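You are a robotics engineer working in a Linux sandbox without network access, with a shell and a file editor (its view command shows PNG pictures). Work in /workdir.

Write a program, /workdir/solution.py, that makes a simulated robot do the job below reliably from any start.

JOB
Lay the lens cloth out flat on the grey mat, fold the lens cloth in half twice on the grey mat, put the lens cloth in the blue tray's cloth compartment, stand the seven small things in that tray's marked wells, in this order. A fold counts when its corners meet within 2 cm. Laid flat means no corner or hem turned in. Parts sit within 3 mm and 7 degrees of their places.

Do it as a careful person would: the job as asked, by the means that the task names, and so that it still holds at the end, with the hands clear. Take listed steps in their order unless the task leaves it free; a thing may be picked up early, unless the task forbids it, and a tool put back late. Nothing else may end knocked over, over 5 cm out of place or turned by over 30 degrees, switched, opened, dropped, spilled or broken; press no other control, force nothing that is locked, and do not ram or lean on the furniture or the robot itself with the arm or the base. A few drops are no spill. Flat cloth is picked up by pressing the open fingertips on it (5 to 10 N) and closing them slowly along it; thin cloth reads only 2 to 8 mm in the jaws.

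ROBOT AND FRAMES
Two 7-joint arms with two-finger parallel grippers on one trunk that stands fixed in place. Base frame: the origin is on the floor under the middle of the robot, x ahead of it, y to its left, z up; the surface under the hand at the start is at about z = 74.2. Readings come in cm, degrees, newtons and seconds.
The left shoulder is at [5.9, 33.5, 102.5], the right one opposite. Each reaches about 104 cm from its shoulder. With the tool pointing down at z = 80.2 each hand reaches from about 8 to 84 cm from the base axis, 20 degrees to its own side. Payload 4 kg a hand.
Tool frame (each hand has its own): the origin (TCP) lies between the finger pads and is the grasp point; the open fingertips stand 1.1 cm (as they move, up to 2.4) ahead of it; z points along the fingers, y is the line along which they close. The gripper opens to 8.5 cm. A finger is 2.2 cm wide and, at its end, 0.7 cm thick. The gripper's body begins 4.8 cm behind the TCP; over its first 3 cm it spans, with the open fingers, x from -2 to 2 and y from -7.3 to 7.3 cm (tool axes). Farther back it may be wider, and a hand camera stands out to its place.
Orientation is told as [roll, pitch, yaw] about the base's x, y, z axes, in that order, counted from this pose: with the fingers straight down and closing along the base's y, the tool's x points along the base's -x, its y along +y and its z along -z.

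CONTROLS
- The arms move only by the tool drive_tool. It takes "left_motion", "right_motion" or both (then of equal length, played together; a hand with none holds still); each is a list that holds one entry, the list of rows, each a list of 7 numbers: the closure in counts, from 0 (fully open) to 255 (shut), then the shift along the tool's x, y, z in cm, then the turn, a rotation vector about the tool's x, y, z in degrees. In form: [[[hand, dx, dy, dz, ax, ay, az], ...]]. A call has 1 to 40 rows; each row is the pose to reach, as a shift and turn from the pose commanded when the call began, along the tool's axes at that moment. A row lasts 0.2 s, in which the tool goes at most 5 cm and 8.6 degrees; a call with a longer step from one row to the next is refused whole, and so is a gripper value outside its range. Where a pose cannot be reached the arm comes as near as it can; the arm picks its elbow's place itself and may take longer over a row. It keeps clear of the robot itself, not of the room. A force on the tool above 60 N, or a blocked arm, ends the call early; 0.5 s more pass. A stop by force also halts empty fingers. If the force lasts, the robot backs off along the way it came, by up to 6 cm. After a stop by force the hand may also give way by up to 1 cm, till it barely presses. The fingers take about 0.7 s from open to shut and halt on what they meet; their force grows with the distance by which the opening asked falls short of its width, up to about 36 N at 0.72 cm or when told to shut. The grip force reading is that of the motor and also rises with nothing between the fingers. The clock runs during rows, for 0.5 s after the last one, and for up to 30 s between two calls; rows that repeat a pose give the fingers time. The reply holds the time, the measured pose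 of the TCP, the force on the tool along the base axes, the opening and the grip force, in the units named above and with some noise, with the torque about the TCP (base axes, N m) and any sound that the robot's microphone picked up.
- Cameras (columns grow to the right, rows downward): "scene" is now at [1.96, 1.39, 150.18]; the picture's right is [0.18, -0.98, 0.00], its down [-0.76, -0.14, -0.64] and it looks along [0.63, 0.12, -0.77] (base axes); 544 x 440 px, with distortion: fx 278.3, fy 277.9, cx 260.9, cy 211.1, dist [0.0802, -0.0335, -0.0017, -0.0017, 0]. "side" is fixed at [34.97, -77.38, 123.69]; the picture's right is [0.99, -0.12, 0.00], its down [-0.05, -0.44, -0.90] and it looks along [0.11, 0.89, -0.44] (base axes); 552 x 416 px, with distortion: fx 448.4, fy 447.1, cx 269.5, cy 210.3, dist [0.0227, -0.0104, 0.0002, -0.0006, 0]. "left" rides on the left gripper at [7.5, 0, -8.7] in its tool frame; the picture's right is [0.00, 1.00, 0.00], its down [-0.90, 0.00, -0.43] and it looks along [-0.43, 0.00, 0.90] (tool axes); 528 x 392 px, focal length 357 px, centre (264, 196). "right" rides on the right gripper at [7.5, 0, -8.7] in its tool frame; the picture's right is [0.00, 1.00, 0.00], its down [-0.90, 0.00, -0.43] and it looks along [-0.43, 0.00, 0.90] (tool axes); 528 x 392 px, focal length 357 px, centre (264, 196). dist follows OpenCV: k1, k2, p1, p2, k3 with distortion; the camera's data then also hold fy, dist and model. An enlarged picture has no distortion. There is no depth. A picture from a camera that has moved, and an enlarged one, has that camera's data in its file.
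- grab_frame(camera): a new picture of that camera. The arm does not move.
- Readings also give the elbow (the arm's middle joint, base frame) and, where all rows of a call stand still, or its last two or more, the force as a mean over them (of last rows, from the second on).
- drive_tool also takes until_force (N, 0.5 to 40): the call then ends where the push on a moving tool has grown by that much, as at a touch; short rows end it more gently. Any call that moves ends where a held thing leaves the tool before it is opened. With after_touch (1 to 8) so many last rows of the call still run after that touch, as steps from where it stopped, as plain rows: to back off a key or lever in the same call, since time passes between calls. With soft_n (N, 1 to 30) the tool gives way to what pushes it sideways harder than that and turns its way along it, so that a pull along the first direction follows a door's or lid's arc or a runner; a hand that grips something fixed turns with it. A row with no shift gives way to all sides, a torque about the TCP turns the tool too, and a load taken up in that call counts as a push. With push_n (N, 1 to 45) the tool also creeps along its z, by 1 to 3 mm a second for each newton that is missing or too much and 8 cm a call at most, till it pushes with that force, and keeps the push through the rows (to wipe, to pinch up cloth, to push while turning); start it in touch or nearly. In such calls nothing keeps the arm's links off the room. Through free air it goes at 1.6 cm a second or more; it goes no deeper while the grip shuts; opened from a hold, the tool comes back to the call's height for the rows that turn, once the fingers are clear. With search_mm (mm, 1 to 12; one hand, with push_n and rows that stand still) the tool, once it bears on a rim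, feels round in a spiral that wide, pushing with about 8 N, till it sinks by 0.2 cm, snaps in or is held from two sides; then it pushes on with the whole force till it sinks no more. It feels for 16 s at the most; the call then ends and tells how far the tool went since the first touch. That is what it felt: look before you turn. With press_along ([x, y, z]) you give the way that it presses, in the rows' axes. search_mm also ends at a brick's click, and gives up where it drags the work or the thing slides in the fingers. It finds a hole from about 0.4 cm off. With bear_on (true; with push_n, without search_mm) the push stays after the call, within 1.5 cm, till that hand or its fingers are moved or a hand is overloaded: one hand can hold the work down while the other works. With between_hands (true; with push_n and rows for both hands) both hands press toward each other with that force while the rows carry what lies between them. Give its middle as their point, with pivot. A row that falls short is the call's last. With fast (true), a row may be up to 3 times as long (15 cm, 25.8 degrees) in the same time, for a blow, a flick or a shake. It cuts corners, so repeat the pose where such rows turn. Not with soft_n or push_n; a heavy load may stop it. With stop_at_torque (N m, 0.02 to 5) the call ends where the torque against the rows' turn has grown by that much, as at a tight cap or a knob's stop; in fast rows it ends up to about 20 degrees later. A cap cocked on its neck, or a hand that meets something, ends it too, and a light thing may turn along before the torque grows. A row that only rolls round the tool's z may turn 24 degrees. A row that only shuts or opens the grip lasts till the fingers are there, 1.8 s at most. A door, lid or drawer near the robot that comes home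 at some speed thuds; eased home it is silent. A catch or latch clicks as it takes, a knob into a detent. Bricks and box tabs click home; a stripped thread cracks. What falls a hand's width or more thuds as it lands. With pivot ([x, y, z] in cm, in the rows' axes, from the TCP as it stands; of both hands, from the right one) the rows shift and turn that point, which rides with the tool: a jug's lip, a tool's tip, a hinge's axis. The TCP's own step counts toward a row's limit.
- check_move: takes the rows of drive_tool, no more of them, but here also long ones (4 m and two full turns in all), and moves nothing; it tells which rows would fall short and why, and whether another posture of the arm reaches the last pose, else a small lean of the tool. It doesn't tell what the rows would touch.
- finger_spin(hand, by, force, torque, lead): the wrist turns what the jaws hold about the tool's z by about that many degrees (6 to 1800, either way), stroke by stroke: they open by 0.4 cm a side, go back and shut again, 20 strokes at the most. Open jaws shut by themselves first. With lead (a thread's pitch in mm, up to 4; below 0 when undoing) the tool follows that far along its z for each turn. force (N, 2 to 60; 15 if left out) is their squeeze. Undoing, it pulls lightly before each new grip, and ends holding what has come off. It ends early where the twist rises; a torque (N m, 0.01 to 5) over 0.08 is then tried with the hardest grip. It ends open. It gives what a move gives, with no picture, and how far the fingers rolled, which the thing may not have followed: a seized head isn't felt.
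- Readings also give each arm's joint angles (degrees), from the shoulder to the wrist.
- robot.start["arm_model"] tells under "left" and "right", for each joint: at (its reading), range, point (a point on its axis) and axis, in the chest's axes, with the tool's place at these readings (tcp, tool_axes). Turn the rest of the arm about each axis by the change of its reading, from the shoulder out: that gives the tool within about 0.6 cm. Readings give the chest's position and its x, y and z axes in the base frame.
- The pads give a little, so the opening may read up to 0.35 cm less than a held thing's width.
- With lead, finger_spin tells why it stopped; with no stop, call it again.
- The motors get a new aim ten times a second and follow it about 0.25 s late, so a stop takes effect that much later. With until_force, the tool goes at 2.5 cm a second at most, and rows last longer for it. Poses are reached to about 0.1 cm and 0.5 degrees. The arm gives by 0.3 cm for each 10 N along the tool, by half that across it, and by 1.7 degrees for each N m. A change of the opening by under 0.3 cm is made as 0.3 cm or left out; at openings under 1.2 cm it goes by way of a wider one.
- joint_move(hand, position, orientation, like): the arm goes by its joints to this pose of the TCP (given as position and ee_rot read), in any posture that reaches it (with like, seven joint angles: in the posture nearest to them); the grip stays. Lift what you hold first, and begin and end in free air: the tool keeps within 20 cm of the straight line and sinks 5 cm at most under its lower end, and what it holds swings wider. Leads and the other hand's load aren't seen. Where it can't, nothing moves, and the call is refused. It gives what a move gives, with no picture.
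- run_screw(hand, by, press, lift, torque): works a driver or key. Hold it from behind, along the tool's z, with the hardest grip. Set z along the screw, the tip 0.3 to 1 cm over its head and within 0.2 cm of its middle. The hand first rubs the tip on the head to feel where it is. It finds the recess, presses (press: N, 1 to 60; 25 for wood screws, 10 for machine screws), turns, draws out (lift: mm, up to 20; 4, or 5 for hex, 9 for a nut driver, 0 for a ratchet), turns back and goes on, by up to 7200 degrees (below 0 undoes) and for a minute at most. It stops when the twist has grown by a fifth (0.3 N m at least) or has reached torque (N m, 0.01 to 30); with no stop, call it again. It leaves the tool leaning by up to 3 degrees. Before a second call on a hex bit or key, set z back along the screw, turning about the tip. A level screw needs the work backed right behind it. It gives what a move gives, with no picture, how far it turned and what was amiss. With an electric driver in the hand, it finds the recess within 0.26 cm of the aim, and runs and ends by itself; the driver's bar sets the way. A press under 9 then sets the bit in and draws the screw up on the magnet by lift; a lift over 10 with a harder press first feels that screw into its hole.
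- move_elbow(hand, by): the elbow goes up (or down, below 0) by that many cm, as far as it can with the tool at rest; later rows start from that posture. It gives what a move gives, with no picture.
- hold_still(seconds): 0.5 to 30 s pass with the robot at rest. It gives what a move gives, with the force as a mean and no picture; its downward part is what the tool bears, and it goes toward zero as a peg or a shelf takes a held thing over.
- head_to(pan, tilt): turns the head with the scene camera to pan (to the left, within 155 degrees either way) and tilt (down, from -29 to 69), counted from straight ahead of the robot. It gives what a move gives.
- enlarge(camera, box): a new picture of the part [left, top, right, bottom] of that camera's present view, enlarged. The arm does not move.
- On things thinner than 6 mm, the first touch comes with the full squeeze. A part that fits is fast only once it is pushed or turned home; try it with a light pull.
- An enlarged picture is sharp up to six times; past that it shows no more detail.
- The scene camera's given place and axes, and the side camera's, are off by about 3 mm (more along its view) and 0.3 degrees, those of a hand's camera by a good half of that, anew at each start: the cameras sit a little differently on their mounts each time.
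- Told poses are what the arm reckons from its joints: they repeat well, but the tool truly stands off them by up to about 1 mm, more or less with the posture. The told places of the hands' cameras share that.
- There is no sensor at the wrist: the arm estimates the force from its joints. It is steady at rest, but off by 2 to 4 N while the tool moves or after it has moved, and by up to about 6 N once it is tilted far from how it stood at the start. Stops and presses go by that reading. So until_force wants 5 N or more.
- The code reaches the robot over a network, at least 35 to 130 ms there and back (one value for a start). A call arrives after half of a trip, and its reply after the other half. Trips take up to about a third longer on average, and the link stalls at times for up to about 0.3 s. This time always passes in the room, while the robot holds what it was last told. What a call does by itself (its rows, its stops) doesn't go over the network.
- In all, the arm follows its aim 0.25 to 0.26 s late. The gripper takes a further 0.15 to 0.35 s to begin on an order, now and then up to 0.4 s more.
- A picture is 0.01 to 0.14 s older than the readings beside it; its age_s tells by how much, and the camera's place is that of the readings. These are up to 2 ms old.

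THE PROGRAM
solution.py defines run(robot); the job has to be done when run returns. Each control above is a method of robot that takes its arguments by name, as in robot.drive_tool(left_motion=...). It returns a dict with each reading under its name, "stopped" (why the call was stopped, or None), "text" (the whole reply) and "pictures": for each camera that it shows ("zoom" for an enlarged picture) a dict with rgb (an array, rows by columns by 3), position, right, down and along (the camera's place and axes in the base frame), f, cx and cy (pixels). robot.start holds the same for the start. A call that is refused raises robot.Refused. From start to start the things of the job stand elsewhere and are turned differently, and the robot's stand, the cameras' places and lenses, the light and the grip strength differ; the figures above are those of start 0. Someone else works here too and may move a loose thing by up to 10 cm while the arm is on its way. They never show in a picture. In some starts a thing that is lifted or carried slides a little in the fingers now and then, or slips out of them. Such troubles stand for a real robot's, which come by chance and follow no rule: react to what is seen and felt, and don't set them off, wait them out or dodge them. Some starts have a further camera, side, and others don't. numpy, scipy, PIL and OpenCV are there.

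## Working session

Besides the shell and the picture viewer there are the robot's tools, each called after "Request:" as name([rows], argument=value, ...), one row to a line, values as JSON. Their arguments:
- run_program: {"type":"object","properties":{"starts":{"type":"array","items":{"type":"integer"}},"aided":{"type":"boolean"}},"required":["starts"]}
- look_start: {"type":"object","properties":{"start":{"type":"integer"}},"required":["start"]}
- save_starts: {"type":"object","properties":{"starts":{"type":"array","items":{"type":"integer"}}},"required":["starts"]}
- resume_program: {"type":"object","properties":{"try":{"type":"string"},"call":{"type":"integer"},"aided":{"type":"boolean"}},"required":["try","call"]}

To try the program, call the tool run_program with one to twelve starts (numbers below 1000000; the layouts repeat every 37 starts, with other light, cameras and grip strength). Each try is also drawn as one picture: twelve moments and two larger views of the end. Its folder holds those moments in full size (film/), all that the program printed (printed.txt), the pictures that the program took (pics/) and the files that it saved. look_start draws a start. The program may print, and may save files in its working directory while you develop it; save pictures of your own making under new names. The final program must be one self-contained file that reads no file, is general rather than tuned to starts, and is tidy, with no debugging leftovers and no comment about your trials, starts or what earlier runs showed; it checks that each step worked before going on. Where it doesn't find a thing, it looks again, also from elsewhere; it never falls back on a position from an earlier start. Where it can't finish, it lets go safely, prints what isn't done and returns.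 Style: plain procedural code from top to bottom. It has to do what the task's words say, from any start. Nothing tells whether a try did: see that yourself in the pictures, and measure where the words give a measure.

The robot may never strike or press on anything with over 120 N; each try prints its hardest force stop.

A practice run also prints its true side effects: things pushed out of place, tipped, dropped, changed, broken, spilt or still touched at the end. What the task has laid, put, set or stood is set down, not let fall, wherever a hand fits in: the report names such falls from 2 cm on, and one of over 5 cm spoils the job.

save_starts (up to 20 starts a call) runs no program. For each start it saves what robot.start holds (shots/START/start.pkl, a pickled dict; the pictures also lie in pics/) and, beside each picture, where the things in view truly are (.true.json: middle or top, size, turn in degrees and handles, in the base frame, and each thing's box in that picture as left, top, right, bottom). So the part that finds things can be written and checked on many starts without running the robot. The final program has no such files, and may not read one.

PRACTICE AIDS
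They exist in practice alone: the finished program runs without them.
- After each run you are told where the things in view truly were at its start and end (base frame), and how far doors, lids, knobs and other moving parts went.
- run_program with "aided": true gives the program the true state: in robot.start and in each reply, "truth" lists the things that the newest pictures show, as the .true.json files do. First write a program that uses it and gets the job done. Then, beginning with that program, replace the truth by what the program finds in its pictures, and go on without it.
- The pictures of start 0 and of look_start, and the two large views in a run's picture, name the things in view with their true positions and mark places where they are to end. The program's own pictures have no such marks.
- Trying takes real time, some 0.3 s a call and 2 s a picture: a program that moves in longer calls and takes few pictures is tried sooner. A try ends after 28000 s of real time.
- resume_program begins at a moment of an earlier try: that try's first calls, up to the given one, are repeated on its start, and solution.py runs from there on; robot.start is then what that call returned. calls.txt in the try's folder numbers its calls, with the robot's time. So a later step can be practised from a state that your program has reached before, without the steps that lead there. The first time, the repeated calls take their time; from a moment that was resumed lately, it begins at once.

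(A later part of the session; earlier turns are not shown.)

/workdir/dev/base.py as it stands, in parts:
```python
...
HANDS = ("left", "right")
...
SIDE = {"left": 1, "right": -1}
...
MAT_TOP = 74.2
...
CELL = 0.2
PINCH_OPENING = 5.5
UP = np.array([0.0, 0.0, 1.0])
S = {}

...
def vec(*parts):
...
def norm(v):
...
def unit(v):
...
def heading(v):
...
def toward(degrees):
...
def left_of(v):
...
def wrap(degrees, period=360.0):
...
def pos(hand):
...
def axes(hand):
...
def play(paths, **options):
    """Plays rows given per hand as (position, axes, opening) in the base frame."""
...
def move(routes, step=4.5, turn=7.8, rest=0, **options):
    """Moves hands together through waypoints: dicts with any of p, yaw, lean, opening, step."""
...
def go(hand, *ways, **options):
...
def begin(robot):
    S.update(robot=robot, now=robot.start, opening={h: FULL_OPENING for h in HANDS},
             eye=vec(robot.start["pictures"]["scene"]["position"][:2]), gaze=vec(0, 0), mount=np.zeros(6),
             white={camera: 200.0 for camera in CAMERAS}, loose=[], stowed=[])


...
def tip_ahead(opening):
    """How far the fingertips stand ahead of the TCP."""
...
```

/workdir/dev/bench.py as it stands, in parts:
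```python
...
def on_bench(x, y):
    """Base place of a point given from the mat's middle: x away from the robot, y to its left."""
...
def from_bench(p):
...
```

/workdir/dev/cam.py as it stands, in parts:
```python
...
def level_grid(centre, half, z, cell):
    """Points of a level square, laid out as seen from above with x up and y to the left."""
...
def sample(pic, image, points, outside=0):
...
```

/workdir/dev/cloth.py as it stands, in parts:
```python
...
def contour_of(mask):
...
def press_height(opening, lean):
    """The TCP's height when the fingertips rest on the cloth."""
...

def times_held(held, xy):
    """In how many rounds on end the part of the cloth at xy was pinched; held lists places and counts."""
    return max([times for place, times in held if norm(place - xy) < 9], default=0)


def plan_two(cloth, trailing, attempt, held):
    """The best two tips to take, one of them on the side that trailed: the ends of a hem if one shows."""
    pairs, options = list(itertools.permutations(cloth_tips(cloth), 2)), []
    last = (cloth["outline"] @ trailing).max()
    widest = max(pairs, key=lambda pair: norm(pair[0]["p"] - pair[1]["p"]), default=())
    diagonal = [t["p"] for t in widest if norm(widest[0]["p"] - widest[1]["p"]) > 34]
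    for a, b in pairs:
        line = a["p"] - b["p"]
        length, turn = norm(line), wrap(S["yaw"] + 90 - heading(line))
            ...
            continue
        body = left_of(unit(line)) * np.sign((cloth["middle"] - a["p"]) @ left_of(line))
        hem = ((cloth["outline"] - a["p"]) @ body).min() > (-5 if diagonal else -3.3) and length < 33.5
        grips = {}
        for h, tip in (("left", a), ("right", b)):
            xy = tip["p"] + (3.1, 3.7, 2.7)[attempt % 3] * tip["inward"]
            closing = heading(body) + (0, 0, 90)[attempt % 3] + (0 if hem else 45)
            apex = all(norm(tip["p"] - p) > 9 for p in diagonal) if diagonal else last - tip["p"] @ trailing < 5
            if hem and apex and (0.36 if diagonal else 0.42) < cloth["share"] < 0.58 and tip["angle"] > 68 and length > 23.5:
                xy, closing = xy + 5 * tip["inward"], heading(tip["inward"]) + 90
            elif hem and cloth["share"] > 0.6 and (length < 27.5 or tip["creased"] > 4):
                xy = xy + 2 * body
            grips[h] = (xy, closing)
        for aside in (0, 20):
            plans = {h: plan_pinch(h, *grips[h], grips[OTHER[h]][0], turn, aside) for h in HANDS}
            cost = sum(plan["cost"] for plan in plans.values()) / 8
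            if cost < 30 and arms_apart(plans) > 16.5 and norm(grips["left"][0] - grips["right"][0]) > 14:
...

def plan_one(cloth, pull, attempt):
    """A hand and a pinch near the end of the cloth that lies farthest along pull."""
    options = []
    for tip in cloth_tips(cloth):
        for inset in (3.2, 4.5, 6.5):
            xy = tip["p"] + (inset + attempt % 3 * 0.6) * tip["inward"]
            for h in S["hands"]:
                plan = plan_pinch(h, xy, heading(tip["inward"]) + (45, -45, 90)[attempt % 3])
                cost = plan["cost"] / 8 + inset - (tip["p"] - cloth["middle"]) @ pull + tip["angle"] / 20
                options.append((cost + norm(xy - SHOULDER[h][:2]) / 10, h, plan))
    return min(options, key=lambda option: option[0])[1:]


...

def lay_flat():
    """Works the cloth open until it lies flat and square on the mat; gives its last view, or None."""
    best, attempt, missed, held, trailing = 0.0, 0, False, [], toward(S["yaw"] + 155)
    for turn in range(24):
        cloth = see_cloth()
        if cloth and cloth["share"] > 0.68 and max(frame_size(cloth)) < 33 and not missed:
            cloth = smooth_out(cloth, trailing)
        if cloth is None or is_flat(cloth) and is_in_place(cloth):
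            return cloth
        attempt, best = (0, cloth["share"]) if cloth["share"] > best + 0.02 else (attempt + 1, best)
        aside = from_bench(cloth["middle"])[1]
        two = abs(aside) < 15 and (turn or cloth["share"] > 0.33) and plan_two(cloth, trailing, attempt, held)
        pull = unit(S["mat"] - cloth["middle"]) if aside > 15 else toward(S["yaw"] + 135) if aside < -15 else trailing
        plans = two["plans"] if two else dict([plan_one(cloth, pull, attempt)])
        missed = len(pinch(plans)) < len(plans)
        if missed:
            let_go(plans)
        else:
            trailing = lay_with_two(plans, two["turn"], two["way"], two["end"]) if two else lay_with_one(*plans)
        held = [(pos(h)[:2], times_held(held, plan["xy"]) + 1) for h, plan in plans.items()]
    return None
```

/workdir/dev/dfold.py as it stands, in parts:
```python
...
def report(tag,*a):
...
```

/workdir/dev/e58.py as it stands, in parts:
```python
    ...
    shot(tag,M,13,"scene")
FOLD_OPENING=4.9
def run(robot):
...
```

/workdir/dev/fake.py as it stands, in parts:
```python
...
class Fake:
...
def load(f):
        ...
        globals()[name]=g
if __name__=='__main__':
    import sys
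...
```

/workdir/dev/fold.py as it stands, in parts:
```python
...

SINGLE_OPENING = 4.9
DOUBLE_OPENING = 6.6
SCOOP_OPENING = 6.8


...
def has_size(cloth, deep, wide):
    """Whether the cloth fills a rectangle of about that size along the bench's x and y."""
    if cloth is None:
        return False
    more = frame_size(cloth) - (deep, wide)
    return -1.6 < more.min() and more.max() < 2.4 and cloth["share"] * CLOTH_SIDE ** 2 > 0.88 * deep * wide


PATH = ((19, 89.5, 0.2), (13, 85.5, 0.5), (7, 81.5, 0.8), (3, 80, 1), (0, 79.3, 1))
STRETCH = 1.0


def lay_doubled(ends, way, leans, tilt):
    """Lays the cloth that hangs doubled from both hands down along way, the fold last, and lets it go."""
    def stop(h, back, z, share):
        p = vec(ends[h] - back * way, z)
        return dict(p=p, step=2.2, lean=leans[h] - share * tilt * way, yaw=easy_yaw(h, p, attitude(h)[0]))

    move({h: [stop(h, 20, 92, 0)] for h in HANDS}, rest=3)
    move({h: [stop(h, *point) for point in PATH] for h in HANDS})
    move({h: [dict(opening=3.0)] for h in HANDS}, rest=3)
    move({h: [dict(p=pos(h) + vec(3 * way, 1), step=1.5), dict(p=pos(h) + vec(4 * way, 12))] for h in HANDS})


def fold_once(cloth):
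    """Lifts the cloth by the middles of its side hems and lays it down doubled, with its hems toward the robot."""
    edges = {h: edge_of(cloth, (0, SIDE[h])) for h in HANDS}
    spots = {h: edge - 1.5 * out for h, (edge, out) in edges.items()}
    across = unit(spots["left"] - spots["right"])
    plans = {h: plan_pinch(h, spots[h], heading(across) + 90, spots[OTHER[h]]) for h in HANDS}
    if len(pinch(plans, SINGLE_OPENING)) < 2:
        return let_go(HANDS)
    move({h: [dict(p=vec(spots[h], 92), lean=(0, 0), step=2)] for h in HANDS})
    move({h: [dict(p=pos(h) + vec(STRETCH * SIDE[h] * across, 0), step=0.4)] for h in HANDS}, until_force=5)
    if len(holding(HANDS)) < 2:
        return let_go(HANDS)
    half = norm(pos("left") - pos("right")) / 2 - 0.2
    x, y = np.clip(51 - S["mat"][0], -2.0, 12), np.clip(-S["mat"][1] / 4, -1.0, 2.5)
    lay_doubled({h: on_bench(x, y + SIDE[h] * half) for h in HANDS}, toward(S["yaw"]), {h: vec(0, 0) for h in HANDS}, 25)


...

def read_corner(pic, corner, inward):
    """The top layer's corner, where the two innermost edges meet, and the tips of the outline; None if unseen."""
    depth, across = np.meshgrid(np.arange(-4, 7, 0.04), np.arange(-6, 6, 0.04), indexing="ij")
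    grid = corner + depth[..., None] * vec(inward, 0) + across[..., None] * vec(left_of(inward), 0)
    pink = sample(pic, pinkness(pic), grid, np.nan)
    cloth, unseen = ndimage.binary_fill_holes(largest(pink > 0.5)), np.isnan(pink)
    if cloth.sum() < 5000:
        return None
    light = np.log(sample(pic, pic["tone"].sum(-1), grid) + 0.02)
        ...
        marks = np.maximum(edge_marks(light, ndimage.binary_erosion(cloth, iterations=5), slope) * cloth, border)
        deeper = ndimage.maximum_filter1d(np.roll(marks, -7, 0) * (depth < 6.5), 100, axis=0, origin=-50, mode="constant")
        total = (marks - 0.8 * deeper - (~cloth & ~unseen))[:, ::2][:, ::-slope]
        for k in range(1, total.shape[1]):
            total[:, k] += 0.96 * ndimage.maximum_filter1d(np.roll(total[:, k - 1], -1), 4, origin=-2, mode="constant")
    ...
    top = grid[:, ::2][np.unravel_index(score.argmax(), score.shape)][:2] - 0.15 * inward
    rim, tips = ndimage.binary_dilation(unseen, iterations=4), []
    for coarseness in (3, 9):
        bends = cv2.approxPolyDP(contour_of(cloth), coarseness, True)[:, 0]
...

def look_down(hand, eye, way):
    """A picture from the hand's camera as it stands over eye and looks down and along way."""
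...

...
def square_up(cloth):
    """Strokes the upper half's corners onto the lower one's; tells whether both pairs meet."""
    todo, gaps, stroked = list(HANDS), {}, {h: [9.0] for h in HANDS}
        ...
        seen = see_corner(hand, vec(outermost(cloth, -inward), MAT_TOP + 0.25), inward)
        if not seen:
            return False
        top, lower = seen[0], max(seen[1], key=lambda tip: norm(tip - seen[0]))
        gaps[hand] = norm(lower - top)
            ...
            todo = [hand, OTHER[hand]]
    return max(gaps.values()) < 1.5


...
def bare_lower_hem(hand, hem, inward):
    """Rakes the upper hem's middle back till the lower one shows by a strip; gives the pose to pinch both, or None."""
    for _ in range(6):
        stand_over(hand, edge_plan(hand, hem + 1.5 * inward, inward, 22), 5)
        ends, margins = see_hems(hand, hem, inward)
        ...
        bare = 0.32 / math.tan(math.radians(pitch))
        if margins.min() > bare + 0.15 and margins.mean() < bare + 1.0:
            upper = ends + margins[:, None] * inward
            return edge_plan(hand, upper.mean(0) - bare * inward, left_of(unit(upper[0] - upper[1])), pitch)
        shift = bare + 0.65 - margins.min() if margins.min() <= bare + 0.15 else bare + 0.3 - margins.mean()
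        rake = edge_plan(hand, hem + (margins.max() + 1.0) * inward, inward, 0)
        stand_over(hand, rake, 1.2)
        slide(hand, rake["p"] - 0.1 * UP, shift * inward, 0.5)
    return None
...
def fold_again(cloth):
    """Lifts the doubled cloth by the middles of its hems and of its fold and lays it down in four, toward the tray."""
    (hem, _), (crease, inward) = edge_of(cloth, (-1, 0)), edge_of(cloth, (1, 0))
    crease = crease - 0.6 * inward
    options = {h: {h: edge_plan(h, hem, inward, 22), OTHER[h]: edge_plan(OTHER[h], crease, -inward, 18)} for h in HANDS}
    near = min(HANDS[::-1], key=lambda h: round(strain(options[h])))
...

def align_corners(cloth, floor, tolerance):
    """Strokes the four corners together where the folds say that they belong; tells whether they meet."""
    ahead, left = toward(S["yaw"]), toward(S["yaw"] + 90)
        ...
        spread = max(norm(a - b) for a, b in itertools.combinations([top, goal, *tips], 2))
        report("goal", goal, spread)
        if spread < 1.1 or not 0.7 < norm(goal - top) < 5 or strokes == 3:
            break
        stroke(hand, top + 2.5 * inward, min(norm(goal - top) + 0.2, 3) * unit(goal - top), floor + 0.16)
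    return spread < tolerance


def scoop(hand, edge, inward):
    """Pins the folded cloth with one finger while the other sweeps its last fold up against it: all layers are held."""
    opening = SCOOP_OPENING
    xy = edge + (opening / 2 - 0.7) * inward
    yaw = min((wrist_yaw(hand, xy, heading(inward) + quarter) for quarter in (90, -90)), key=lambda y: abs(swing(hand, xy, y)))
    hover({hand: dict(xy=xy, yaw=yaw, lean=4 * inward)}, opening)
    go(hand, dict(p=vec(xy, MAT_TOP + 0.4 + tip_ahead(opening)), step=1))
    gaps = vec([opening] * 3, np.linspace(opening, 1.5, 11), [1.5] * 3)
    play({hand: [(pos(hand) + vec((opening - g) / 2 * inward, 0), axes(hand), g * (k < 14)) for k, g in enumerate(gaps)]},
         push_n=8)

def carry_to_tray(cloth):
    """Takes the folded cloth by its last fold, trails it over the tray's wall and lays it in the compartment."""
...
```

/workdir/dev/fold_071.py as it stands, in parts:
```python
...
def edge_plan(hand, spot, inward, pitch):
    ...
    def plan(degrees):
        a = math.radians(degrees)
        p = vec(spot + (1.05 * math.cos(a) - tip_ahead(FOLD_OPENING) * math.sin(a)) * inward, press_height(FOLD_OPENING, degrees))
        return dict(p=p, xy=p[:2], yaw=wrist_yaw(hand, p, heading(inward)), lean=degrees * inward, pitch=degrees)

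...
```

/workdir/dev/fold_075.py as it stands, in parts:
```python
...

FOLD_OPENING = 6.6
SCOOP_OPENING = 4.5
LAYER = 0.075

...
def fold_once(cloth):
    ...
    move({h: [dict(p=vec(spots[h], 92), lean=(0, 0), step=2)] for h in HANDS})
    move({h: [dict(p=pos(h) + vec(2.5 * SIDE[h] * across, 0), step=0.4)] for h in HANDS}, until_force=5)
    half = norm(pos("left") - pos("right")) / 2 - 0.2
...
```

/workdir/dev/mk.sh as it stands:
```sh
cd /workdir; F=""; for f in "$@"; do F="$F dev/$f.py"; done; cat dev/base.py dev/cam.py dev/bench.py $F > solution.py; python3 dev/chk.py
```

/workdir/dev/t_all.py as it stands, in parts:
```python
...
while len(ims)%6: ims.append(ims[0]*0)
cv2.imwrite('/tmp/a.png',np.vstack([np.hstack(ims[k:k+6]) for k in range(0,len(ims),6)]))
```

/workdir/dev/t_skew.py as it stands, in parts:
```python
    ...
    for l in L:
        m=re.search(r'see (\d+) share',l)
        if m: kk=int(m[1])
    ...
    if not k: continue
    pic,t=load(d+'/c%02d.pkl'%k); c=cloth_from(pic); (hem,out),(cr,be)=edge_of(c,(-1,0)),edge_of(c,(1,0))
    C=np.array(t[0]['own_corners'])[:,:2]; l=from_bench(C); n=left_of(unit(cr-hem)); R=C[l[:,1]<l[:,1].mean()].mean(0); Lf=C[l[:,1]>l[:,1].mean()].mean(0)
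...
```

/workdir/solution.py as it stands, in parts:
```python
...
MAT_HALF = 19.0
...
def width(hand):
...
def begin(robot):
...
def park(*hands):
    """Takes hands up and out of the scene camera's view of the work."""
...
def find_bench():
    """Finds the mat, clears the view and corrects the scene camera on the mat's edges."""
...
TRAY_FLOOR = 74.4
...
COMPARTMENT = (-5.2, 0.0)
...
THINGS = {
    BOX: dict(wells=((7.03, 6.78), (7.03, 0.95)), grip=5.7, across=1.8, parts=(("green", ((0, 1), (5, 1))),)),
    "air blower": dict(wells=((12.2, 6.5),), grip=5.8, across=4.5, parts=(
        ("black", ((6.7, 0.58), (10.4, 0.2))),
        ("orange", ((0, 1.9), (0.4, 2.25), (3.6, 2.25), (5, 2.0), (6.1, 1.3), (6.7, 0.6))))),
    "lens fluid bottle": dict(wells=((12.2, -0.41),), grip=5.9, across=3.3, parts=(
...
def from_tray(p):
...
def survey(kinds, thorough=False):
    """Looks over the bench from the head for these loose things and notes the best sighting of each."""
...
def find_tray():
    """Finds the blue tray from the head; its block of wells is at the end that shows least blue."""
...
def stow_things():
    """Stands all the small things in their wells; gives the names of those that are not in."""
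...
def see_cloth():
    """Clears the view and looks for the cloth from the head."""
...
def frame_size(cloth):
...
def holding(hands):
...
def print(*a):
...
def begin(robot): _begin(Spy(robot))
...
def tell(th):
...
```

```bash
cd /workdir/dev; cp fold.py fold_088.py; cp cloth.py cloth_088.py; cp main.py main_088.py
python3 - <<'EOF'
import re
def sub(s,a,b,n=1):
    assert s.count(a)>=1,(a,s.count(a))
    if n: assert s.count(a)==n,(a,s.count(a))
    return s.replace(a,b)
s=open('fold.py').read()
s=sub(s,"SINGLE_OPENING = 4.9\nDOUBLE_OPENING = 6.6\nSCOOP_OPENING = 6.8\n","FOLD_OPENING = 6.6\nSCOOP_OPENING = 6.8\n")
s=s.replace("SINGLE_OPENING","FOLD_OPENING").replace("DOUBLE_OPENING","FOLD_OPENING")
s=sub(s,"PATH = ((19, 89.5, 0.2), (13, 85.5, 0.5), (7, 81.5, 0.8), (3, 80, 1), (0, 79.3, 1))\nSTRETCH = 1.0\n\n\n","")
s=sub(s,"""    move({h: [stop(h, 20, 92, 0)] for h in HANDS}, rest=3)
    move({h: [stop(h, *point) for point in PATH] for h in HANDS})
""","""    path = ((19, 89.5, 0.2), (13, 85.5, 0.5), (7, 81.5, 0.8), (3, 78.7, 1), (0, 77.4, 1))
    move({h: [stop(h, 20, 92, 0)] for h in HANDS}, rest=3)
    move({h: [stop(h, *point) for point in path] for h in HANDS})
""")
s=sub(s,"""    move({h: [dict(p=pos(h) + vec(3 * way, 1), step=1.5), dict(p=pos(h) + vec(4 * way, 12))] for h in HANDS})
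""","""    clear = {h: pos(h) - 5 * axes(h)[:, 2] for h in HANDS}
    move({h: [dict(p=clear[h], step=1.5), dict(p=clear[h] + 8 * UP)] for h in HANDS})
""")
s=sub(s,"STRETCH * SIDE","2.5 * SIDE")
s=sub(s,'''def read_corner(pic, corner, inward):''','''def outline_tips(cloth, unseen, grid, depth):
    """The places where the outline of a corner juts outward."""
    rim, tips = ndimage.binary_dilation(unseen, iterations=4), []

    def add(row, column, apart):
        if not rim[row, column] and all(norm(grid[row, column, :2] - tip) > apart for tip in tips):
            tips.append(grid[row, column, :2])

    for coarseness in (3, 9):
        bends = cv2.approxPolyDP(contour_of(cloth), coarseness, True)[:, 0]
        for a, b, c in zip(np.roll(bends, 1, 0), bends, np.roll(bends, -1, 0)):
            if wrap(heading(b - a) - heading(c - b)) > 50 and unit(unit(b - a) + unit(b - c))[1] < -0.6:
                add(b[1], b[0], 0.5)
    for k in signal.find_peaks(-np.where(cloth, depth, 9).min(0), prominence=0.15)[0]:
        add(cloth[:, k].argmax(), k, 0.8)
    return tips or [grid[cloth][depth[cloth].argmin(), :2]]


def read_corner(pic, corner, inward):''')
i=s.index("    rim, tips = ndimage.binary_dilation(unseen, iterations=4), []\n    for coarseness"); j=s.index("def look_down")
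s=s[:i]+"    return top, outline_tips(cloth, unseen, grid, depth)\n\n\n"+s[j:]
s=sub(s,"""    for _ in range(6):
        stand_over""","""    for k in range(6):
        stand_over""")
s=sub(s,"""        if margins.min() > bare + 0.15 and margins.mean() < bare + 1.0:
            upper = ends + margins[:, None] * inward
""","""        narrow = margins.min() < bare + 0.15 - 0.04 * k
        if not narrow and margins.mean() < bare + 1.0:
            upper = ends + np.maximum(margins, bare + 0.25)[:, None] * inward
""")
s=sub(s,"bare + 0.65 - margins.min() if margins.min() <= bare + 0.15 else","bare + 0.65 + 0.1 * k - margins.min() if narrow else")
s=sub(s,'rake["p"] - 0.1 * UP','rake["p"] - (0.1 + 0.02 * k) * UP')
s=sub(s,"    crease = crease - 0.6 * inward\n","    hem, crease = hem + 0.15 * left_of(inward), crease + 0.45 * left_of(inward) - 0.6 * inward\n")
s=sub(s,'''def align_corners(cloth, floor, tolerance):
    """Strokes the four corners together where the folds say that they belong; tells whether they meet."""''','''def align_corners(cloth, floor):
    """Strokes the four corners together where the folds say that they belong; gives how far apart they stay."""''')
s=sub(s,"""< 0.32:
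        return False""","""< 0.32:
        return math.inf""")
s=sub(s,"""        if not seen:
            return False
        top, tips = seen""","""        if not seen:
            return math.inf
        top, tips = seen""")
s=sub(s,'        report("goal", goal, spread)\n',"")
s=sub(s,"    return spread < tolerance\n","    return spread\n")
s=sub(s,'''    opening = SCOOP_OPENING
    xy = edge + (opening / 2 - 0.7) * inward''','''    xy = edge + (SCOOP_OPENING / 2 - 0.7) * inward''')
s=sub(s,'''lean=4 * inward)}, opening)
    go(hand, dict(p=vec(xy, MAT_TOP + 0.4 + tip_ahead(opening)), step=1))
    gaps = vec([opening] * 3, np.linspace(opening, 1.5, 11), [1.5] * 3)
    play({hand: [(pos(hand) + vec((opening - g) / 2 * inward, 0), axes(hand), g * (k < 14)) for k, g in enumerate(gaps)]},
         push_n=8)''','''lean=4 * inward)}, SCOOP_OPENING)
    go(hand, dict(p=vec(xy, MAT_TOP + 0.4 + tip_ahead(SCOOP_OPENING)), step=1))
    gaps = vec([SCOOP_OPENING] * 3, np.linspace(SCOOP_OPENING, 1.5, 11), [1.5] * 3)
    places = [pos(hand) + vec((SCOOP_OPENING - gap) / 2 * inward, 0) for gap in gaps]
    play({hand: [(p, axes(hand), gap) for p, gap in zip(places, vec(gaps[:14], 0, 0, 0))]}, push_n=8)''')
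s=sub(s,"""        p = vec(spot + (1.05 * math.cos(a) - tip_ahead(FOLD_OPENING) * math.sin(a)) * inward, press_height(FOLD_OPENING, degrees))
""","""        inset = 1.05 * math.cos(a) - tip_ahead(FOLD_OPENING) * math.sin(a)
        p = vec(spot + inset * inward, press_height(FOLD_OPENING, degrees))
""")
open('fold.py','w').write(s)

s=open('cloth.py').read()
s=sub(s,"def plan_two(cloth, trailing, attempt, held):","def plan_two(cloth, trailing, attempt, held, layered):")
s=sub(s,"""            if hem and apex and (0.36""","""            if hem and layered:
                xy, closing = tip["p"] + 4 * tip["inward"] + 2.3 * body, heading(body)
            elif hem and apex and (0.36""")
s=sub(s,'''def plan_one(cloth, pull, attempt):
    """A hand and a pinch near the end of the cloth that lies farthest along pull."""''','''def plan_one(cloth, pull, attempt, layered):
    """A hand and a pinch near the end of the cloth that lies farthest along pull; well inside it if that is layered."""''')
s=sub(s,"for inset in (3.2, 4.5, 6.5):","for inset in (6.5, 8.0) if layered else (3.2, 4.5, 6.5):")
s=sub(s,'''def lay_flat():
    """Works the cloth open until it lies flat and square on the mat; gives its last view, or None."""''','''def lay_flat(folded):
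    """Works the crumpled or folded cloth open until it lies flat and square on the mat; gives its last view, or None."""''')
s=sub(s,"    for turn in range(24):\n","    while time_left() > -400:\n")
s=sub(s,"""        aside = from_bench(cloth["middle"])[1]
        two = abs(aside) < 15 and (turn or cloth["share"] > 0.33) and plan_two(cloth, trailing, attempt, held)""","""        aside, layered = from_bench(cloth["middle"])[1], folded and not held
        two = abs(aside) < 15 and (held or cloth["share"] > 0.33) and plan_two(cloth, trailing, attempt, held, layered)""")
s=sub(s,"plan_one(cloth, pull, attempt)])","plan_one(cloth, pull, attempt, layered)])")
s=sub(s,'''def times_held(held, xy):''','''def time_left():
    """The seconds that remain for getting the folds right."""
    return FOLDING_TIME - S["now"]["t"]


def times_held(held, xy):''')
open('cloth.py','w').write(s)
s=open('base.py').read()
s=sub(s,"PINCH_OPENING = 5.5\n","PINCH_OPENING = 5.5\nFOLDING_TIME = 2400.0\n")
open('base.py','w').write(s)
EOF
grep -n "def find_tray" -A45 see.py; grep -n "def survey" -A40 see.py; grep -n "def obstacles" -A25 see.py; sed -n 1,40p see.py; cat chk.py
```

```text
263:def find_tray():
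264-    """Finds the blue tray from the head; its block of wells is at the end that shows least blue."""
265-    park()
266-    for area in ((-1, -32), (15, -32), (-1, -45), (0, 0)):
267-        pic, grid = scene_view(on_bench(*area), 26), level_grid(on_bench(*area), 30, BLOCK_TOP - 1, 0.25)
268-        blue = (likeness(shades_at(pic, grid), "blue") > 0.3) & (abs(from_bench(grid)[..., 0] - 3) < 25.5)
269-        points = grid[largest(ndimage.binary_dilation(blue, iterations=2)) & blue][:, :2]
270-        if len(points) > 500:
271-            middle, size, turn = cv2.minAreaRect(points.astype(np.float32))
272-            way = toward(turn + 90 * (size[1] > size[0]))
273-            S["tray"] = vec(middle, heading(way * np.sign((middle - points.mean(0)) @ way)))
274-            if fit_tray([pic], 2.0):
275-                return True
276-    return False
277-
278-
279-def balls_of(thing):
280-    """Balls (x, y, z, radius) that fill a thing."""
281-    rings = np.array(sorted(ring for _, rings in THINGS[thing["kind"]]["parts"] for ring in rings))
282-    heights = np.linspace(0.8, rings[-1, 0] - 0.4, 10)
283-    local = np.array([(x, 0, z) for x in ((-1.3, 0, 1.3) if thing["kind"] == BOX else (0,)) for z in heights])
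284-    return np.c_[thing["foot"] + local @ thing["R"].T, np.interp(local[:, 2], *rings.T)]
285-
286-
287-def obstacles(save=None):
288-    """Balls for the tray's near walls and for all small things, save one that is about to be taken."""
289-    things = [t for t in S["loose"] + S["stowed"] if save is None or norm(t["xy"] - save["xy"]) > 2]
290-    walls = [in_tray(x, 10.2) for x in range(-15, 16)] + [in_tray(-15.2, y) for y in range(-10, 10)]
291-    return np.vstack([[vec(xy, 76.6, 0.8) for xy in walls]] + [balls_of(t) for t in things])
238:def survey(kinds, thorough=False):
239-    """Looks over the bench from the head for these loose things and notes the best sighting of each."""
240-    park()
241-    seen = []
242-    for k, area in enumerate(((-3, 38), (0, 0), (28, 38), (28, 0), (28, -38), (0, -45))):
243-        pic = scene_view(on_bench(*area), 23)
244-        seen += [t for kind in set(kinds) for t in sightings(kind, pic, on_bench(*area), 23)
245-                 if t["score"] > 0.16 and all(norm(t["xy"] - u["xy"]) > 3.3 for u in S["stowed"])]
246-        S["loose"] = [t for kind in set(kinds) for t in distinct(t for t in seen if t["kind"] == kind)[:kinds.count(kind)]]
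247-        if not thorough and sum(t["score"] > 0.255 for t in S["loose"]) == len(kinds):
248-            break
249-    return distinct(t for t in seen if t["kind"] == kinds[0])
250-
251-
252-def fit_tray(views, half):
253-    """Fits the tray's pose, from near the one that is noted, to the edges of its block; tells whether it fits."""
254-    turns = [turned(S["tray"][2] + a) for a in np.arange(-3 * half, 3.1 * half, 1.0)]
255-    blocks = [refined(best_place(BLOCK, [pic], in_tray(*BLOCK_MIDDLE), turns, half, 0.25), [pic]) for pic in views]
256-    if min(b["score"] for b in blocks) < 0.17 or norm(blocks[0]["xy"] - blocks[-1]["xy"]) > 1.2:
257-        return False
258-    way = unit(sum(b["R"][:2, 0] for b in blocks))
259-    S["tray"] = vec(np.mean([b["xy"] for b in blocks], axis=0) - BLOCK_MIDDLE[0] * way, heading(way))
260-    return True
261-
262-
263-def find_tray():
264-    """Finds the blue tray from the head; its block of wells is at the end that shows least blue."""
265-    park()
266-    for area in ((-1, -32), (15, -32), (-1, -45), (0, 0)):
267-        pic, grid = scene_view(on_bench(*area), 26), level_grid(on_bench(*area), 30, BLOCK_TOP - 1, 0.25)
268-        blue = (likeness(shades_at(pic, grid), "blue") > 0.3) & (abs(from_bench(grid)[..., 0] - 3) < 25.5)
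269-        points = grid[largest(ndimage.binary_dilation(blue, iterations=2)) & blue][:, :2]
270-        if len(points) > 500:
271-            middle, size, turn = cv2.minAreaRect(points.astype(np.float32))
272-            way = toward(turn + 90 * (size[1] > size[0]))
273-            S["tray"] = vec(middle, heading(way * np.sign((middle - points.mean(0)) @ way)))
274-            if fit_tray([pic], 2.0):
275-                return True
276-    return False
277-
278-
287:def obstacles(save=None):
288-    """Balls for the tray's near walls and for all small things, save one that is about to be taken."""
289-    things = [t for t in S["loose"] + S["stowed"] if save is None or norm(t["xy"] - save["xy"]) > 2]
290-    walls = [in_tray(x, 10.2) for x in range(-15, 16)] + [in_tray(-15.2, y) for y in range(-10, 10)]
291-    return np.vstack([[vec(xy, 76.6, 0.8) for xy in walls]] + [balls_of(t) for t in things])


# ---------------------------------------------------------------- the small things and the tray: seeing them

BLOCK_TOP = 77.4
TRAY_FLOOR = 74.4
WELL_FLOOR = 74.8
TRAY_HALF = np.array([15.4, 10.4])
COMPARTMENT = (-5.2, 0.0)
BLOCK_MIDDLE = (9.78, 0.0)
BLOCK_HALF = (5.15, 9.87)
BOX, BLOCK = "cover glass box", "block of wells"
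# Per thing: its wells (x, y in the tray), the TCP's height over its foot when held, its width there,
# and its parts from the top down, each a colour and rings of (height, radius).
THINGS = {
    BOX: dict(wells=((7.03, 6.78), (7.03, 0.95)), grip=5.7, across=1.8, parts=(("green", ((0, 1), (5, 1))),)),
    "air blower": dict(wells=((12.2, 6.5),), grip=5.8, across=4.5, parts=(
        ("black", ((6.7, 0.58), (10.4, 0.2))),
        ("orange", ((0, 1.9), (0.4, 2.25), (3.6, 2.25), (5, 2.0), (6.1, 1.3), (6.7, 0.6))))),
    "lens fluid bottle": dict(wells=((12.2, -0.41),), grip=5.9, across=3.3, parts=(
        ("red", ((6.8, 0.9), (8.1, 0.9), (9.2, 0.4))), ("white", ((0, 1.65), (5.6, 1.65), (6.6, 0.8))))),
    "swab tube": dict(wells=((12.2, -6.81),), grip=5.9, across=2.4, parts=(
        ("white", ((7.5, 1.28), (9, 1.28))), ("yellow", ((0, 1.2), (7.5, 1.2))))),
    "lens brush": dict(wells=((7.02, -7.9),), grip=6.2, across=1.3, parts=(
        ("brown", ((7, 0.5), (7.8, 0.68), (8.8, 0.35))), ("grey", ((0, 0.64), (7, 0.64))))),
    "pen torch": dict(wells=((7.02, -3.99),), grip=7.6, across=1.95, parts=(
        ("black", ((6.6, 0.97), (8.2, 0.97))), ("black", ((0, 0.8), (6.6, 0.8))))),
}
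# Per colour: its tone, and how far its hue and its brightness may stray.
COLOURS = {"green": ((0.38, 0.7, 0.5), 0.17, 0.6), "orange": ((0.76, 0.33, 0.2), 0.17, 0.6),
           "red": ((0.8, 0.26, 0.24), 0.17, 0.6), "yellow": ((0.76, 0.62, 0.23), 0.22, 0.6),
           "white": ((0.95, 0.95, 0.95), 0.13, 0.35), "grey": ((0.5, 0.51, 0.53), 0.11, 0.3),
           "brown": ((0.29, 0.26, 0.24), 0.11, 0.3), "black": ((0.17, 0.17, 0.17), 0.13, 0.5),
           "blue": ((0.25, 0.4, 0.75), 0.28, 0.8), "dark": ((0.33, 0.33, 0.33), 0.13, 0.5)}


def in_tray(x, y):
    return S["tray"][:2] + x * toward(S["tray"][2]) + y * toward(S["tray"][2] + 90)


import sys,ast,builtins,symtable
src=open('/workdir/solution.py').read()
top=symtable.symtable(src,'s','exec')
defined={s.get_name() for s in top.get_symbols() if s.is_assigned() or s.is_imported() or s.is_namespace()}|set(dir(builtins))
used=set()
def walk(t):
    for s in t.get_symbols():
        if s.is_referenced() and (s.is_global() or t is top):
            used.add(s.get_name())
            if s.get_name() not in defined: print('UNDEFINED',s.get_name(),'in',t.get_name())
    for c in t.get_children(): walk(c)
walk(top)
if len(sys.argv)>1: print('unused',sorted(defined-used-set(dir(builtins))))
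print('lines',src.count('\n'))
```

```bash
cd /workdir/dev
python3 - <<'EOF'
s=open('fold.py').read()
a='''    """Strokes the upper half's corners onto the lower one's; tells whether both pairs meet."""'''
assert a in s
s=s.replace(a,'''    """Strokes the upper half's corners onto the lower one's; gives the wider gap that stays between them."""''')
a='''        if not seen:
            return False
        top, lower'''
assert a in s
s=s.replace(a,'''        if not seen:
            return math.inf
        top, lower''')
s=s.replace("    return max(gaps.values()) < 1.5\n","    return max(gaps.values())\n")
open('fold.py','w').write(s)
EOF
cat > main.py <<'EOF'


# ---------------------------------------------------------------- the job

def leniency():
    """By how much the checks of the folds are eased as the time for them runs out."""
    return np.interp(time_left(), (0, 100, 1000), (3.0, 0.4, 0.0))


def fold_flaw(cloth, floor):
    """Tidies the corners of a cloth that lies in four; gives by how much its size or its corners are still amiss."""
    size, stowed = frame_size(cloth), floor > MAT_TOP
    flaw = max(size[0] - 16.25, size[1] - 15.45 - 0.4 * stowed, 14.15 - size.min())
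    return flaw if flaw > leniency() else max(flaw, align_corners(cloth, floor) - 1.65 - 0.1 * stowed)


def is_in_compartment(cloth):
    return (abs(from_tray(cloth["outline"]) - COMPARTMENT) < 11).all()


def fold_and_stow(cloth):
    """Folds the flat cloth twice and puts it in the tray; gives its flaw as it lies there, endless if a step failed."""
    fold_once(cloth)
    cloth = see_cloth()
    cloth = see_cloth() if has_size(cloth, 15, 30) and square_up(cloth) < 1.5 + leniency() else None
    if not has_size(cloth, 15, 30):
        return math.inf
    fold_again(cloth)
    cloth = see_cloth()
    for _ in range(3):
        if not cloth or abs(from_bench(cloth["outline"])).max() > MAT_HALF + 1:
            break
        if fold_flaw(cloth, MAT_TOP) > leniency() or not find_tray():
            break
        carry_to_tray(see_cloth() or cloth)
        cloth = see_cloth()
        if cloth and is_in_compartment(cloth):
            return fold_flaw(cloth, TRAY_FLOOR)
    return math.inf


def do_job():
    """Gives what could not be done."""
    if not find_bench():
        return ["anything, as the grey mat was not found"]
    if len(S["hands"]) < 2:
        return ["anything, as only one hand reaches the mat"]
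    if not find_tray():
        return ["anything, as the blue tray was not found"]
    survey([kind for kind, thing in THINGS.items() for _ in thing["wells"]])
    for attempt in itertools.count():
        cloth = lay_flat(attempt > 0)
        if cloth is None:
            return ["laying the lens cloth flat, folding it and all that follows"]
        flaw = fold_and_stow(cloth)
        if flaw <= leniency():
            break
        print("The folds did not come out true; opening the cloth again.")
    undone = ["making sure that the folded cloth's corners meet within 2 cm"] if flaw > 0 else []
    return undone + [f"standing the {kind} in its well" for kind in stow_things()]


def put_down(hand):
    """Lowers what the hand still holds till it rests, and lets it go."""
    if holding([hand]) and S["opening"][hand] < 0.1:
        go(hand, dict(p=vec(pos(hand)[:2], 77), step=1), until_force=6)
        go(hand, dict(opening=width(hand) + 2), rest=3)


def run(robot):
    begin(robot)
    try:
        undone = do_job()
    except robot.Refused as refusal:
        undone = [f"the rest of the job, as a call was refused ({refusal})"]
        for hand in HANDS:
            put_down(hand)
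    if "hands" in S:
        park()
    print("Not done: " + "; ".join(undone) if undone else "Done.")
EOF
sh mk.sh see things cloth fold main; python3 chk.py x; cat lib.py; awk 'length>125' ../solution.py | head -20
```

```text
lines 1759
unused ['run']
lines 1759
import os
for _f in ("base","cam","bench","see","things","cloth","fold","main"):
    _p=f"/workdir/dev/{_f}.py"
    if os.path.exists(_p): exec(compile(open(_p).read(),_p,"exec"))
    return {**pic, "shade": shade(cv2.GaussianBlur(pic["tone"], (0, 0), 0.6) / (np.percentile(seen, 60) if len(seen) else 1))}
        shape = np.sign(footprint(BOX)) * (0.95, 2.25) if kind == BOX else footprint(kind) * (thing["parts"][-1][1][1][1] + 0.07)
    standing, lying = (refined(best_place(kind, views, rough["xy"], stances(kind, up), 4.2, 0.35), views) for up in (True, False))
            elif hem and apex and (0.36 if diagonal else 0.42) < cloth["share"] < 0.58 and tip["angle"] > 68 and length > 23.5:
    """Looks into the doubled cloth's open side; gives, for both fingertips, the outline's place and the upper hem's depth."""
    move({h: [dict(p=plan["p"] + 1.5 * UP, yaw=plan["yaw"], lean=plan["lean"], step=2), dict(p=plan["p"] + 0.15 * UP, step=1)]
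    yaw = min((wrist_yaw(hand, xy, heading(inward) + quarter) for quarter in (90, -90)), key=lambda y: abs(swing(hand, xy, y)))
```

```bash
cd /workdir; cat > dev/t_lay.py <<'EOF'
exec(open('/workdir/dev/fake.py').read().split("if __name__")[0])
import re as _re
begin(Fake()); S['hands']=list(HANDS); ims=[]
for log in sorted(glob.glob('runs/088_*/log.txt')+glob.glob('runs/071_*/log.txt')):
    L=open(log).read().split('\n'); d=log[:-7]
    for i,l in enumerate(L):
        if 'RESULT False' in l:
            m=next((_re.search(r' see (\d+) ',x) for x in L[i:] if ' see ' in x),None)
            if not m: continue
            c=load(d+'c%02d.pkl'%int(m.group(1))); S['tray']=vec(on_bench(-1.5,-32),S['yaw'])
            trailing=toward(S['yaw']+155); aside=from_bench(c['middle'])[1]
            two=abs(aside)<15 and c['share']>0.33 and plan_two(c,trailing,0,[],True)
            pull = unit(S["mat"] - c["middle"]) if aside > 15 else toward(S["yaw"] + 135) if aside < -15 else trailing
            plans=two['plans'] if two else dict([plan_one(c,pull,0,True)])
            vc=c['middle']; g=level_grid(vc,22,MAT_TOP,0.2); im=sample(c['pic'],c['pic']['rgb'],g).copy()
            px=lambda q:tuple(int(v) for v in ((vc+22-q)/0.2)[::-1])
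            for h,p in plans.items():
                dd=toward(p['yaw']+90)*2.7; cv2.line(im,px(p['xy']-dd),px(p['xy']+dd),(0,255,255) if h=='left' else (255,255,0),2)
            cv2.putText(im,d[5:]+' %.2f'%c['share'],(2,12),0,0.4,(255,255,0),1); ims.append(im)
            print(d,round(c['share'],2),{h:round(p['cost']) for h,p in plans.items()},two and (two['way'],round(two['turn'])))
while len(ims)%6: ims.append(ims[0]*0)
cv2.imwrite('/tmp/a.png',np.vstack([np.hstack(ims[i:i+6]) for i in range(0,len(ims),6)])[...,::-1])
EOF
python3 dev/t_lay.py
```

```text
runs/071_start386/ 0.49 {'left': 0, 'right': 0} (-1, -1)
runs/071_start387/ 0.26 {'left': 0} False
runs/071_start388/ 0.48 {'left': 0, 'right': 0} (-1, 13)
runs/071_start388/ 0.47 {'left': 0, 'right': 0} (-1, -1)
runs/071_start390/ 0.46 {'left': 0, 'right': 0} (-1, 2)
runs/071_start390/ 0.25 {'right': 0} False
runs/071_start390/ 0.45 {'left': 0, 'right': 0} (-1, 2)
runs/071_start392/ 0.48 {'left': 0, 'right': 0} (-1, -3)
runs/071_start392/ 0.26 {'right': 0} False
runs/071_start393/ 0.24 {'right': 0} False
runs/071_start394/ 0.25 {'right': 0} False
runs/071_start395/ 0.39 {'left': 0, 'right': 0} (-1, -3)
runs/088_start445/ 0.5 {'left': 0, 'right': 0} (-1, 5)
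runs/088_start445/ 0.25 {'left': 0} False
runs/088_start446/ 0.25 {'left': 0} False
runs/088_start446/ 0.29 {'left': 0} False
runs/088_start447/ 0.28 {'right': 0} False
runs/088_start447/ 0.25 {'right': 0} False
runs/088_start448/ 0.26 {'right': 0} False
runs/088_start448/ 0.48 {'left': 0, 'right': 0} (-1, -7)
runs/088_start452/ 0.25 {'left': 0} False
runs/088_start452/ 0.47 {'left': 0, 'right': 0} (-1, -3)
runs/088_start453/ 0.27 {'right': 0} False
runs/088_start453/ 0.26 {'right': 0} False
runs/088_start456/ 0.48 {'left': 0, 'right': 0} (-1, 0)
runs/088_start456/ 0.27 {'right': 0} False
runs/088_start458/ 0.41 {'left': 0, 'right': 0} (-1, 4)
runs/088_start458/ 0.27 {'right': 0} False
runs/088_start461/ 0.25 {'right': 0} False
runs/088_start471/ 0.49 {'left': 0, 'right': 0} (-1, -7)
```

View /tmp/a.png

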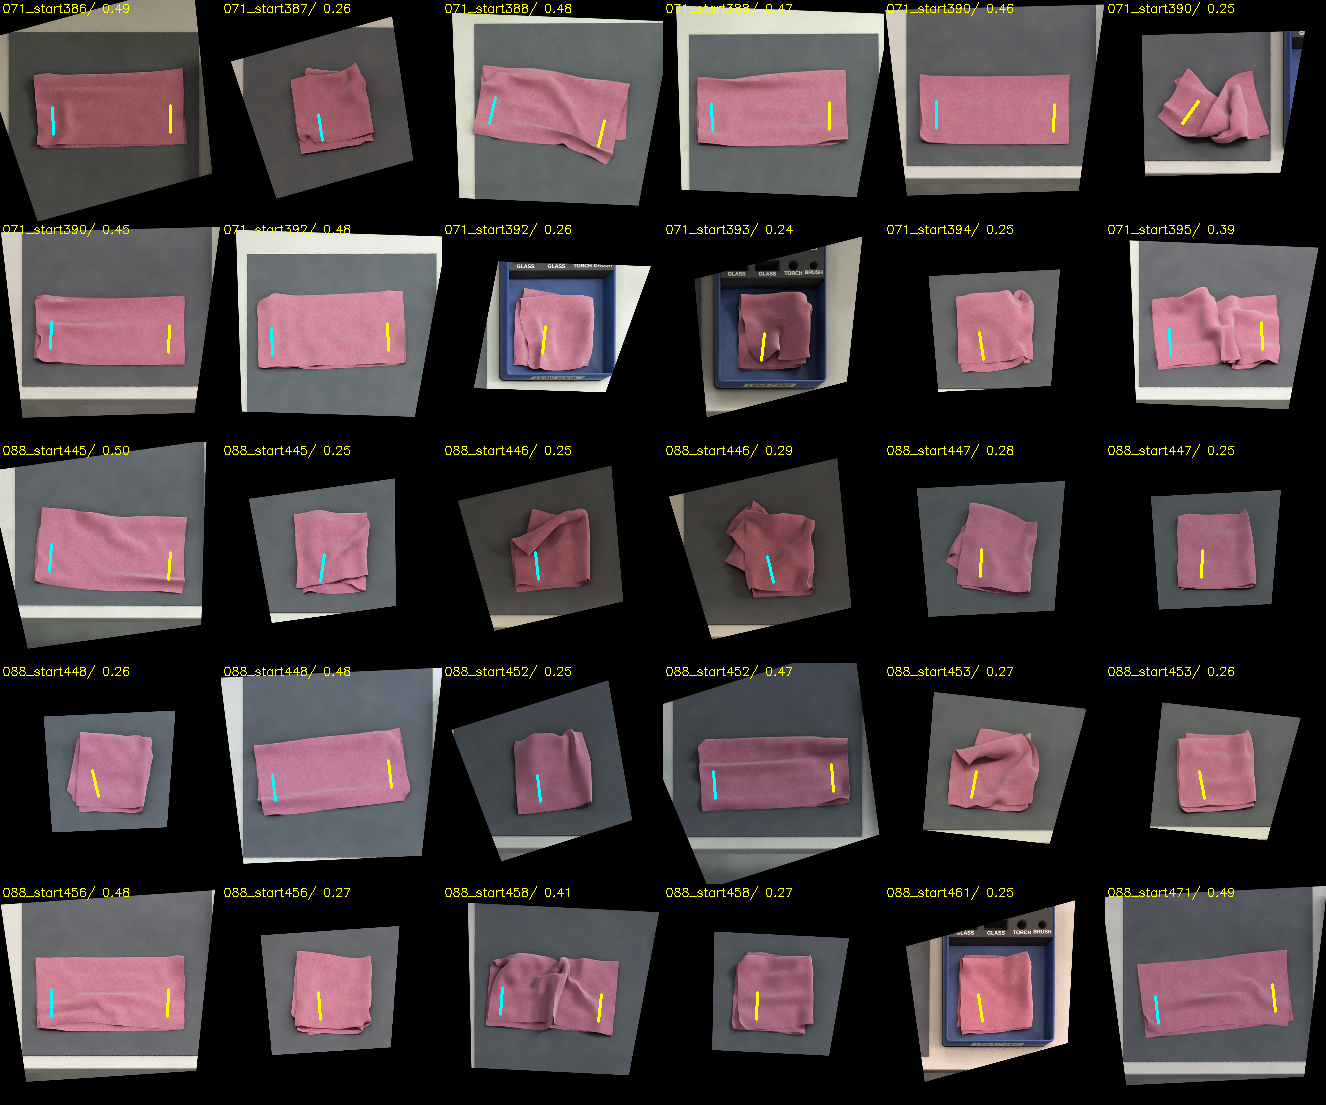

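```bash
cd /workdir/dev
python3 - <<'EOF'
def ed(f,*pairs):
    s=open(f).read()
    for a,b in pairs:
        assert s.count(a)==1,(f,a,s.count(a)); s=s.replace(a,b)
    open(f,'w').write(s)
ed('base.py',("import re\n","import re\nimport time\n"),("FOLDING_TIME = 2400.0","FOLDING_TIME = 10000.0"),
   ("S.update(robot=robot, now=robot.start, opening","S.update(robot=robot, now=robot.start, began=time.monotonic(), opening"))
ed('cloth.py',('''    """The seconds that remain for getting the folds right."""
    return FOLDING_TIME - S["now"]["t"]''','''    """The real seconds that remain for getting the folds right."""
    return S["began"] + FOLDING_TIME - time.monotonic()'''),("time_left() > -400","time_left() > -1200"))
ed('main.py',("(0, 100, 1000), (3.0, 0.4, 0.0)","(0, 500, 3000), (3.0, 0.35, 0.0)"))
EOF
cat > dlog.py <<'EOF'


def _log(name, tell):
    f = globals()[name]

    def g(*a, **k):
        r = f(*a, **k)
        try:
            line = tell(r, *a)
            if line is not None:
                with open("log.txt", "a") as out:
                    out.write("t=%.0f rt=%.0f %s %s\n" % (S["now"]["t"], time.monotonic() - S["began"], name, line))
        except Exception as e:
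            print("log failed", name, e)
        return r
    globals()[name] = g


def _seen(c):
    if c is None:
        return "none"
    S["k"] = S.get("k", 0) + 1
    im = sample(c["pic"], c["pic"]["rgb"], level_grid(on_bench(0, 3 if from_bench(c["middle"])[1] > -20 else -25), 30, MAT_TOP, 0.2))
    cv2.putText(im, "%d %.2f" % (S["k"], c["share"]), (3, 14), 0, 0.5, (255, 255, 0), 1)
    cv2.imwrite("v%03d.png" % S["k"], im[..., ::-1])
    return "%d share %.2f size %s at %s" % (S["k"], c["share"], frame_size(c).round(2), from_bench(c["middle"]).round(1))


_log("see_cloth", _seen)
_log("pinch", lambda r, p, *a: "%s of %s w %s" % (r, list(p), [width(h) for h in p]))
_log("drag_side", lambda r, c, s, l: "%s %.1f" % (s, l))
_log("lay_flat", lambda r, f: "FLAT" if r else "NONE")
_log("see_corner", lambda r, h, *a: r and "%s top %s tips %s" % (h, from_bench(r[0]).round(1), [(t - r[0]).round(1).tolist() for t in r[1]]))
_log("stroke", lambda r, h, xy, s, z: "%s" % s.round(1))
_log("square_up", lambda r, c: "GAP %.2f" % r)
_log("see_hems", lambda r, *a: "%s" % r[1].round(2))
_log("press_and_shut", lambda r, p: "%s" % {h: (width(h), q["pitch"]) for h, q in p.items()})
_log("align_corners", lambda r, c, f: "SPREAD %.2f" % r)
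_log("fold_flaw", lambda r, c, f: "%s FLAW %.2f size %s len %.2f" % ("TRAY" if f > MAT_TOP else "MAT", r, frame_size(c).round(2), leniency()))
_log("scoop", lambda r, h, *a: "w %s" % width(h))
_log("fold_and_stow", lambda r, c: "RESULT %.2f" % r)
_log("survey", lambda r, *a: "%s" % [(t["kind"], from_bench(t["xy"]).round(1).tolist(), round(t["score"], 2)) for t in S["loose"]])
_log("look_closely", lambda r, h, t: "%s %s %s" % (h, t["kind"], r and (r["xy"].round(1), r["stands"], round(r["score"], 2))))
_log("take", lambda r, h, t, p: "%s %s w %s" % (r, h, width(h)))
_log("put_in_well", lambda r, h, t, *a: "%s %s" % (r, t["kind"]))
_log("stand_up", lambda r, *a: "%s" % bool(r))
EOF
sh mk.sh see things cloth fold main; python3 chk.py x; grep -n "began" ../solution.py; cat dbg.py | head -40
```

```text
lines 1760
unused ['run']
lines 1760
214:    S.update(robot=robot, now=robot.start, began=time.monotonic(), opening={h: FULL_OPENING for h in HANDS},
1264:    return S["began"] + FOLDING_TIME - time.monotonic()


import pickle, time, builtins
LOG=open("log.txt","w")
def print(*a):
    builtins.print(*[np.round(x,2) if isinstance(x,(np.ndarray,float)) else x for x in a], file=LOG, flush=True)
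def dump(name, obj):
    pickle.dump(obj, open(name + ".pkl", "wb"))
def truth(name):
    return [t for t in S.get("truth",{}).values() if t["name"] == name]
def st(tag, h="left"):
    n=S["now"]; y,l=attitude(h)
    print(tag, h[0], n["t"], n[h+"_position"], round(y), l.round(), "F", n[h+"_ft_force"], "w", n[h+"_grip_width"], n[h+"_grasp_force"], (n["stopped"] or "")[:90])
class Spy:
    def __init__(s, r): s.r=r; s.start=r.start; s.Refused=r.Refused; s.n=0; S["t0"]=time.time()
    def __getattr__(s, name):
        def call(**k):
            s.n+=1
            r=getattr(s.r,name)(**k)
            ts=r.get("truth") or []
            if ts and name in ("grab_frame","enlarge"):
                old={k:t for k,t in S.get("truth",{}).items() if t["name"] not in {u["name"] for u in ts}}
                S["truth"]={**old,**{(t["name"],i):t for i,t in enumerate(ts)}}
            extra=[x[:200] for x in r["text"].split("\n") if x and not x.startswith(("t:","left","right","chest","head","stopped"))]
            extra=[x for x in extra if not x.startswith("stops so far")]
            if name not in ("grab_frame","enlarge") and (extra or r.get("stopped")) and "as much as was asked" not in (r.get("stopped") or ""): print("    #%d"%s.n, name, (r.get("stopped") or "")[:110], *extra)
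            return r
        return call
_begin=begin
def begin(robot): _begin(Spy(robot))
def mark(*a): print("#%d t=%.0f rt=%.0f"%(S["robot"].n,S["now"]["t"],time.time()-S["t0"]),*a)
def corners():
    return np.array(truth("lens cloth")[0]["own_corners"])[:,:2]
def wait(s):
    return note(S["robot"].hold_still(seconds=s))
class Late(Exception): pass
CAP=1100
def late():
    if time.time()-S["t0"]>CAP: raise Late()
def wrapf(name, after):
```

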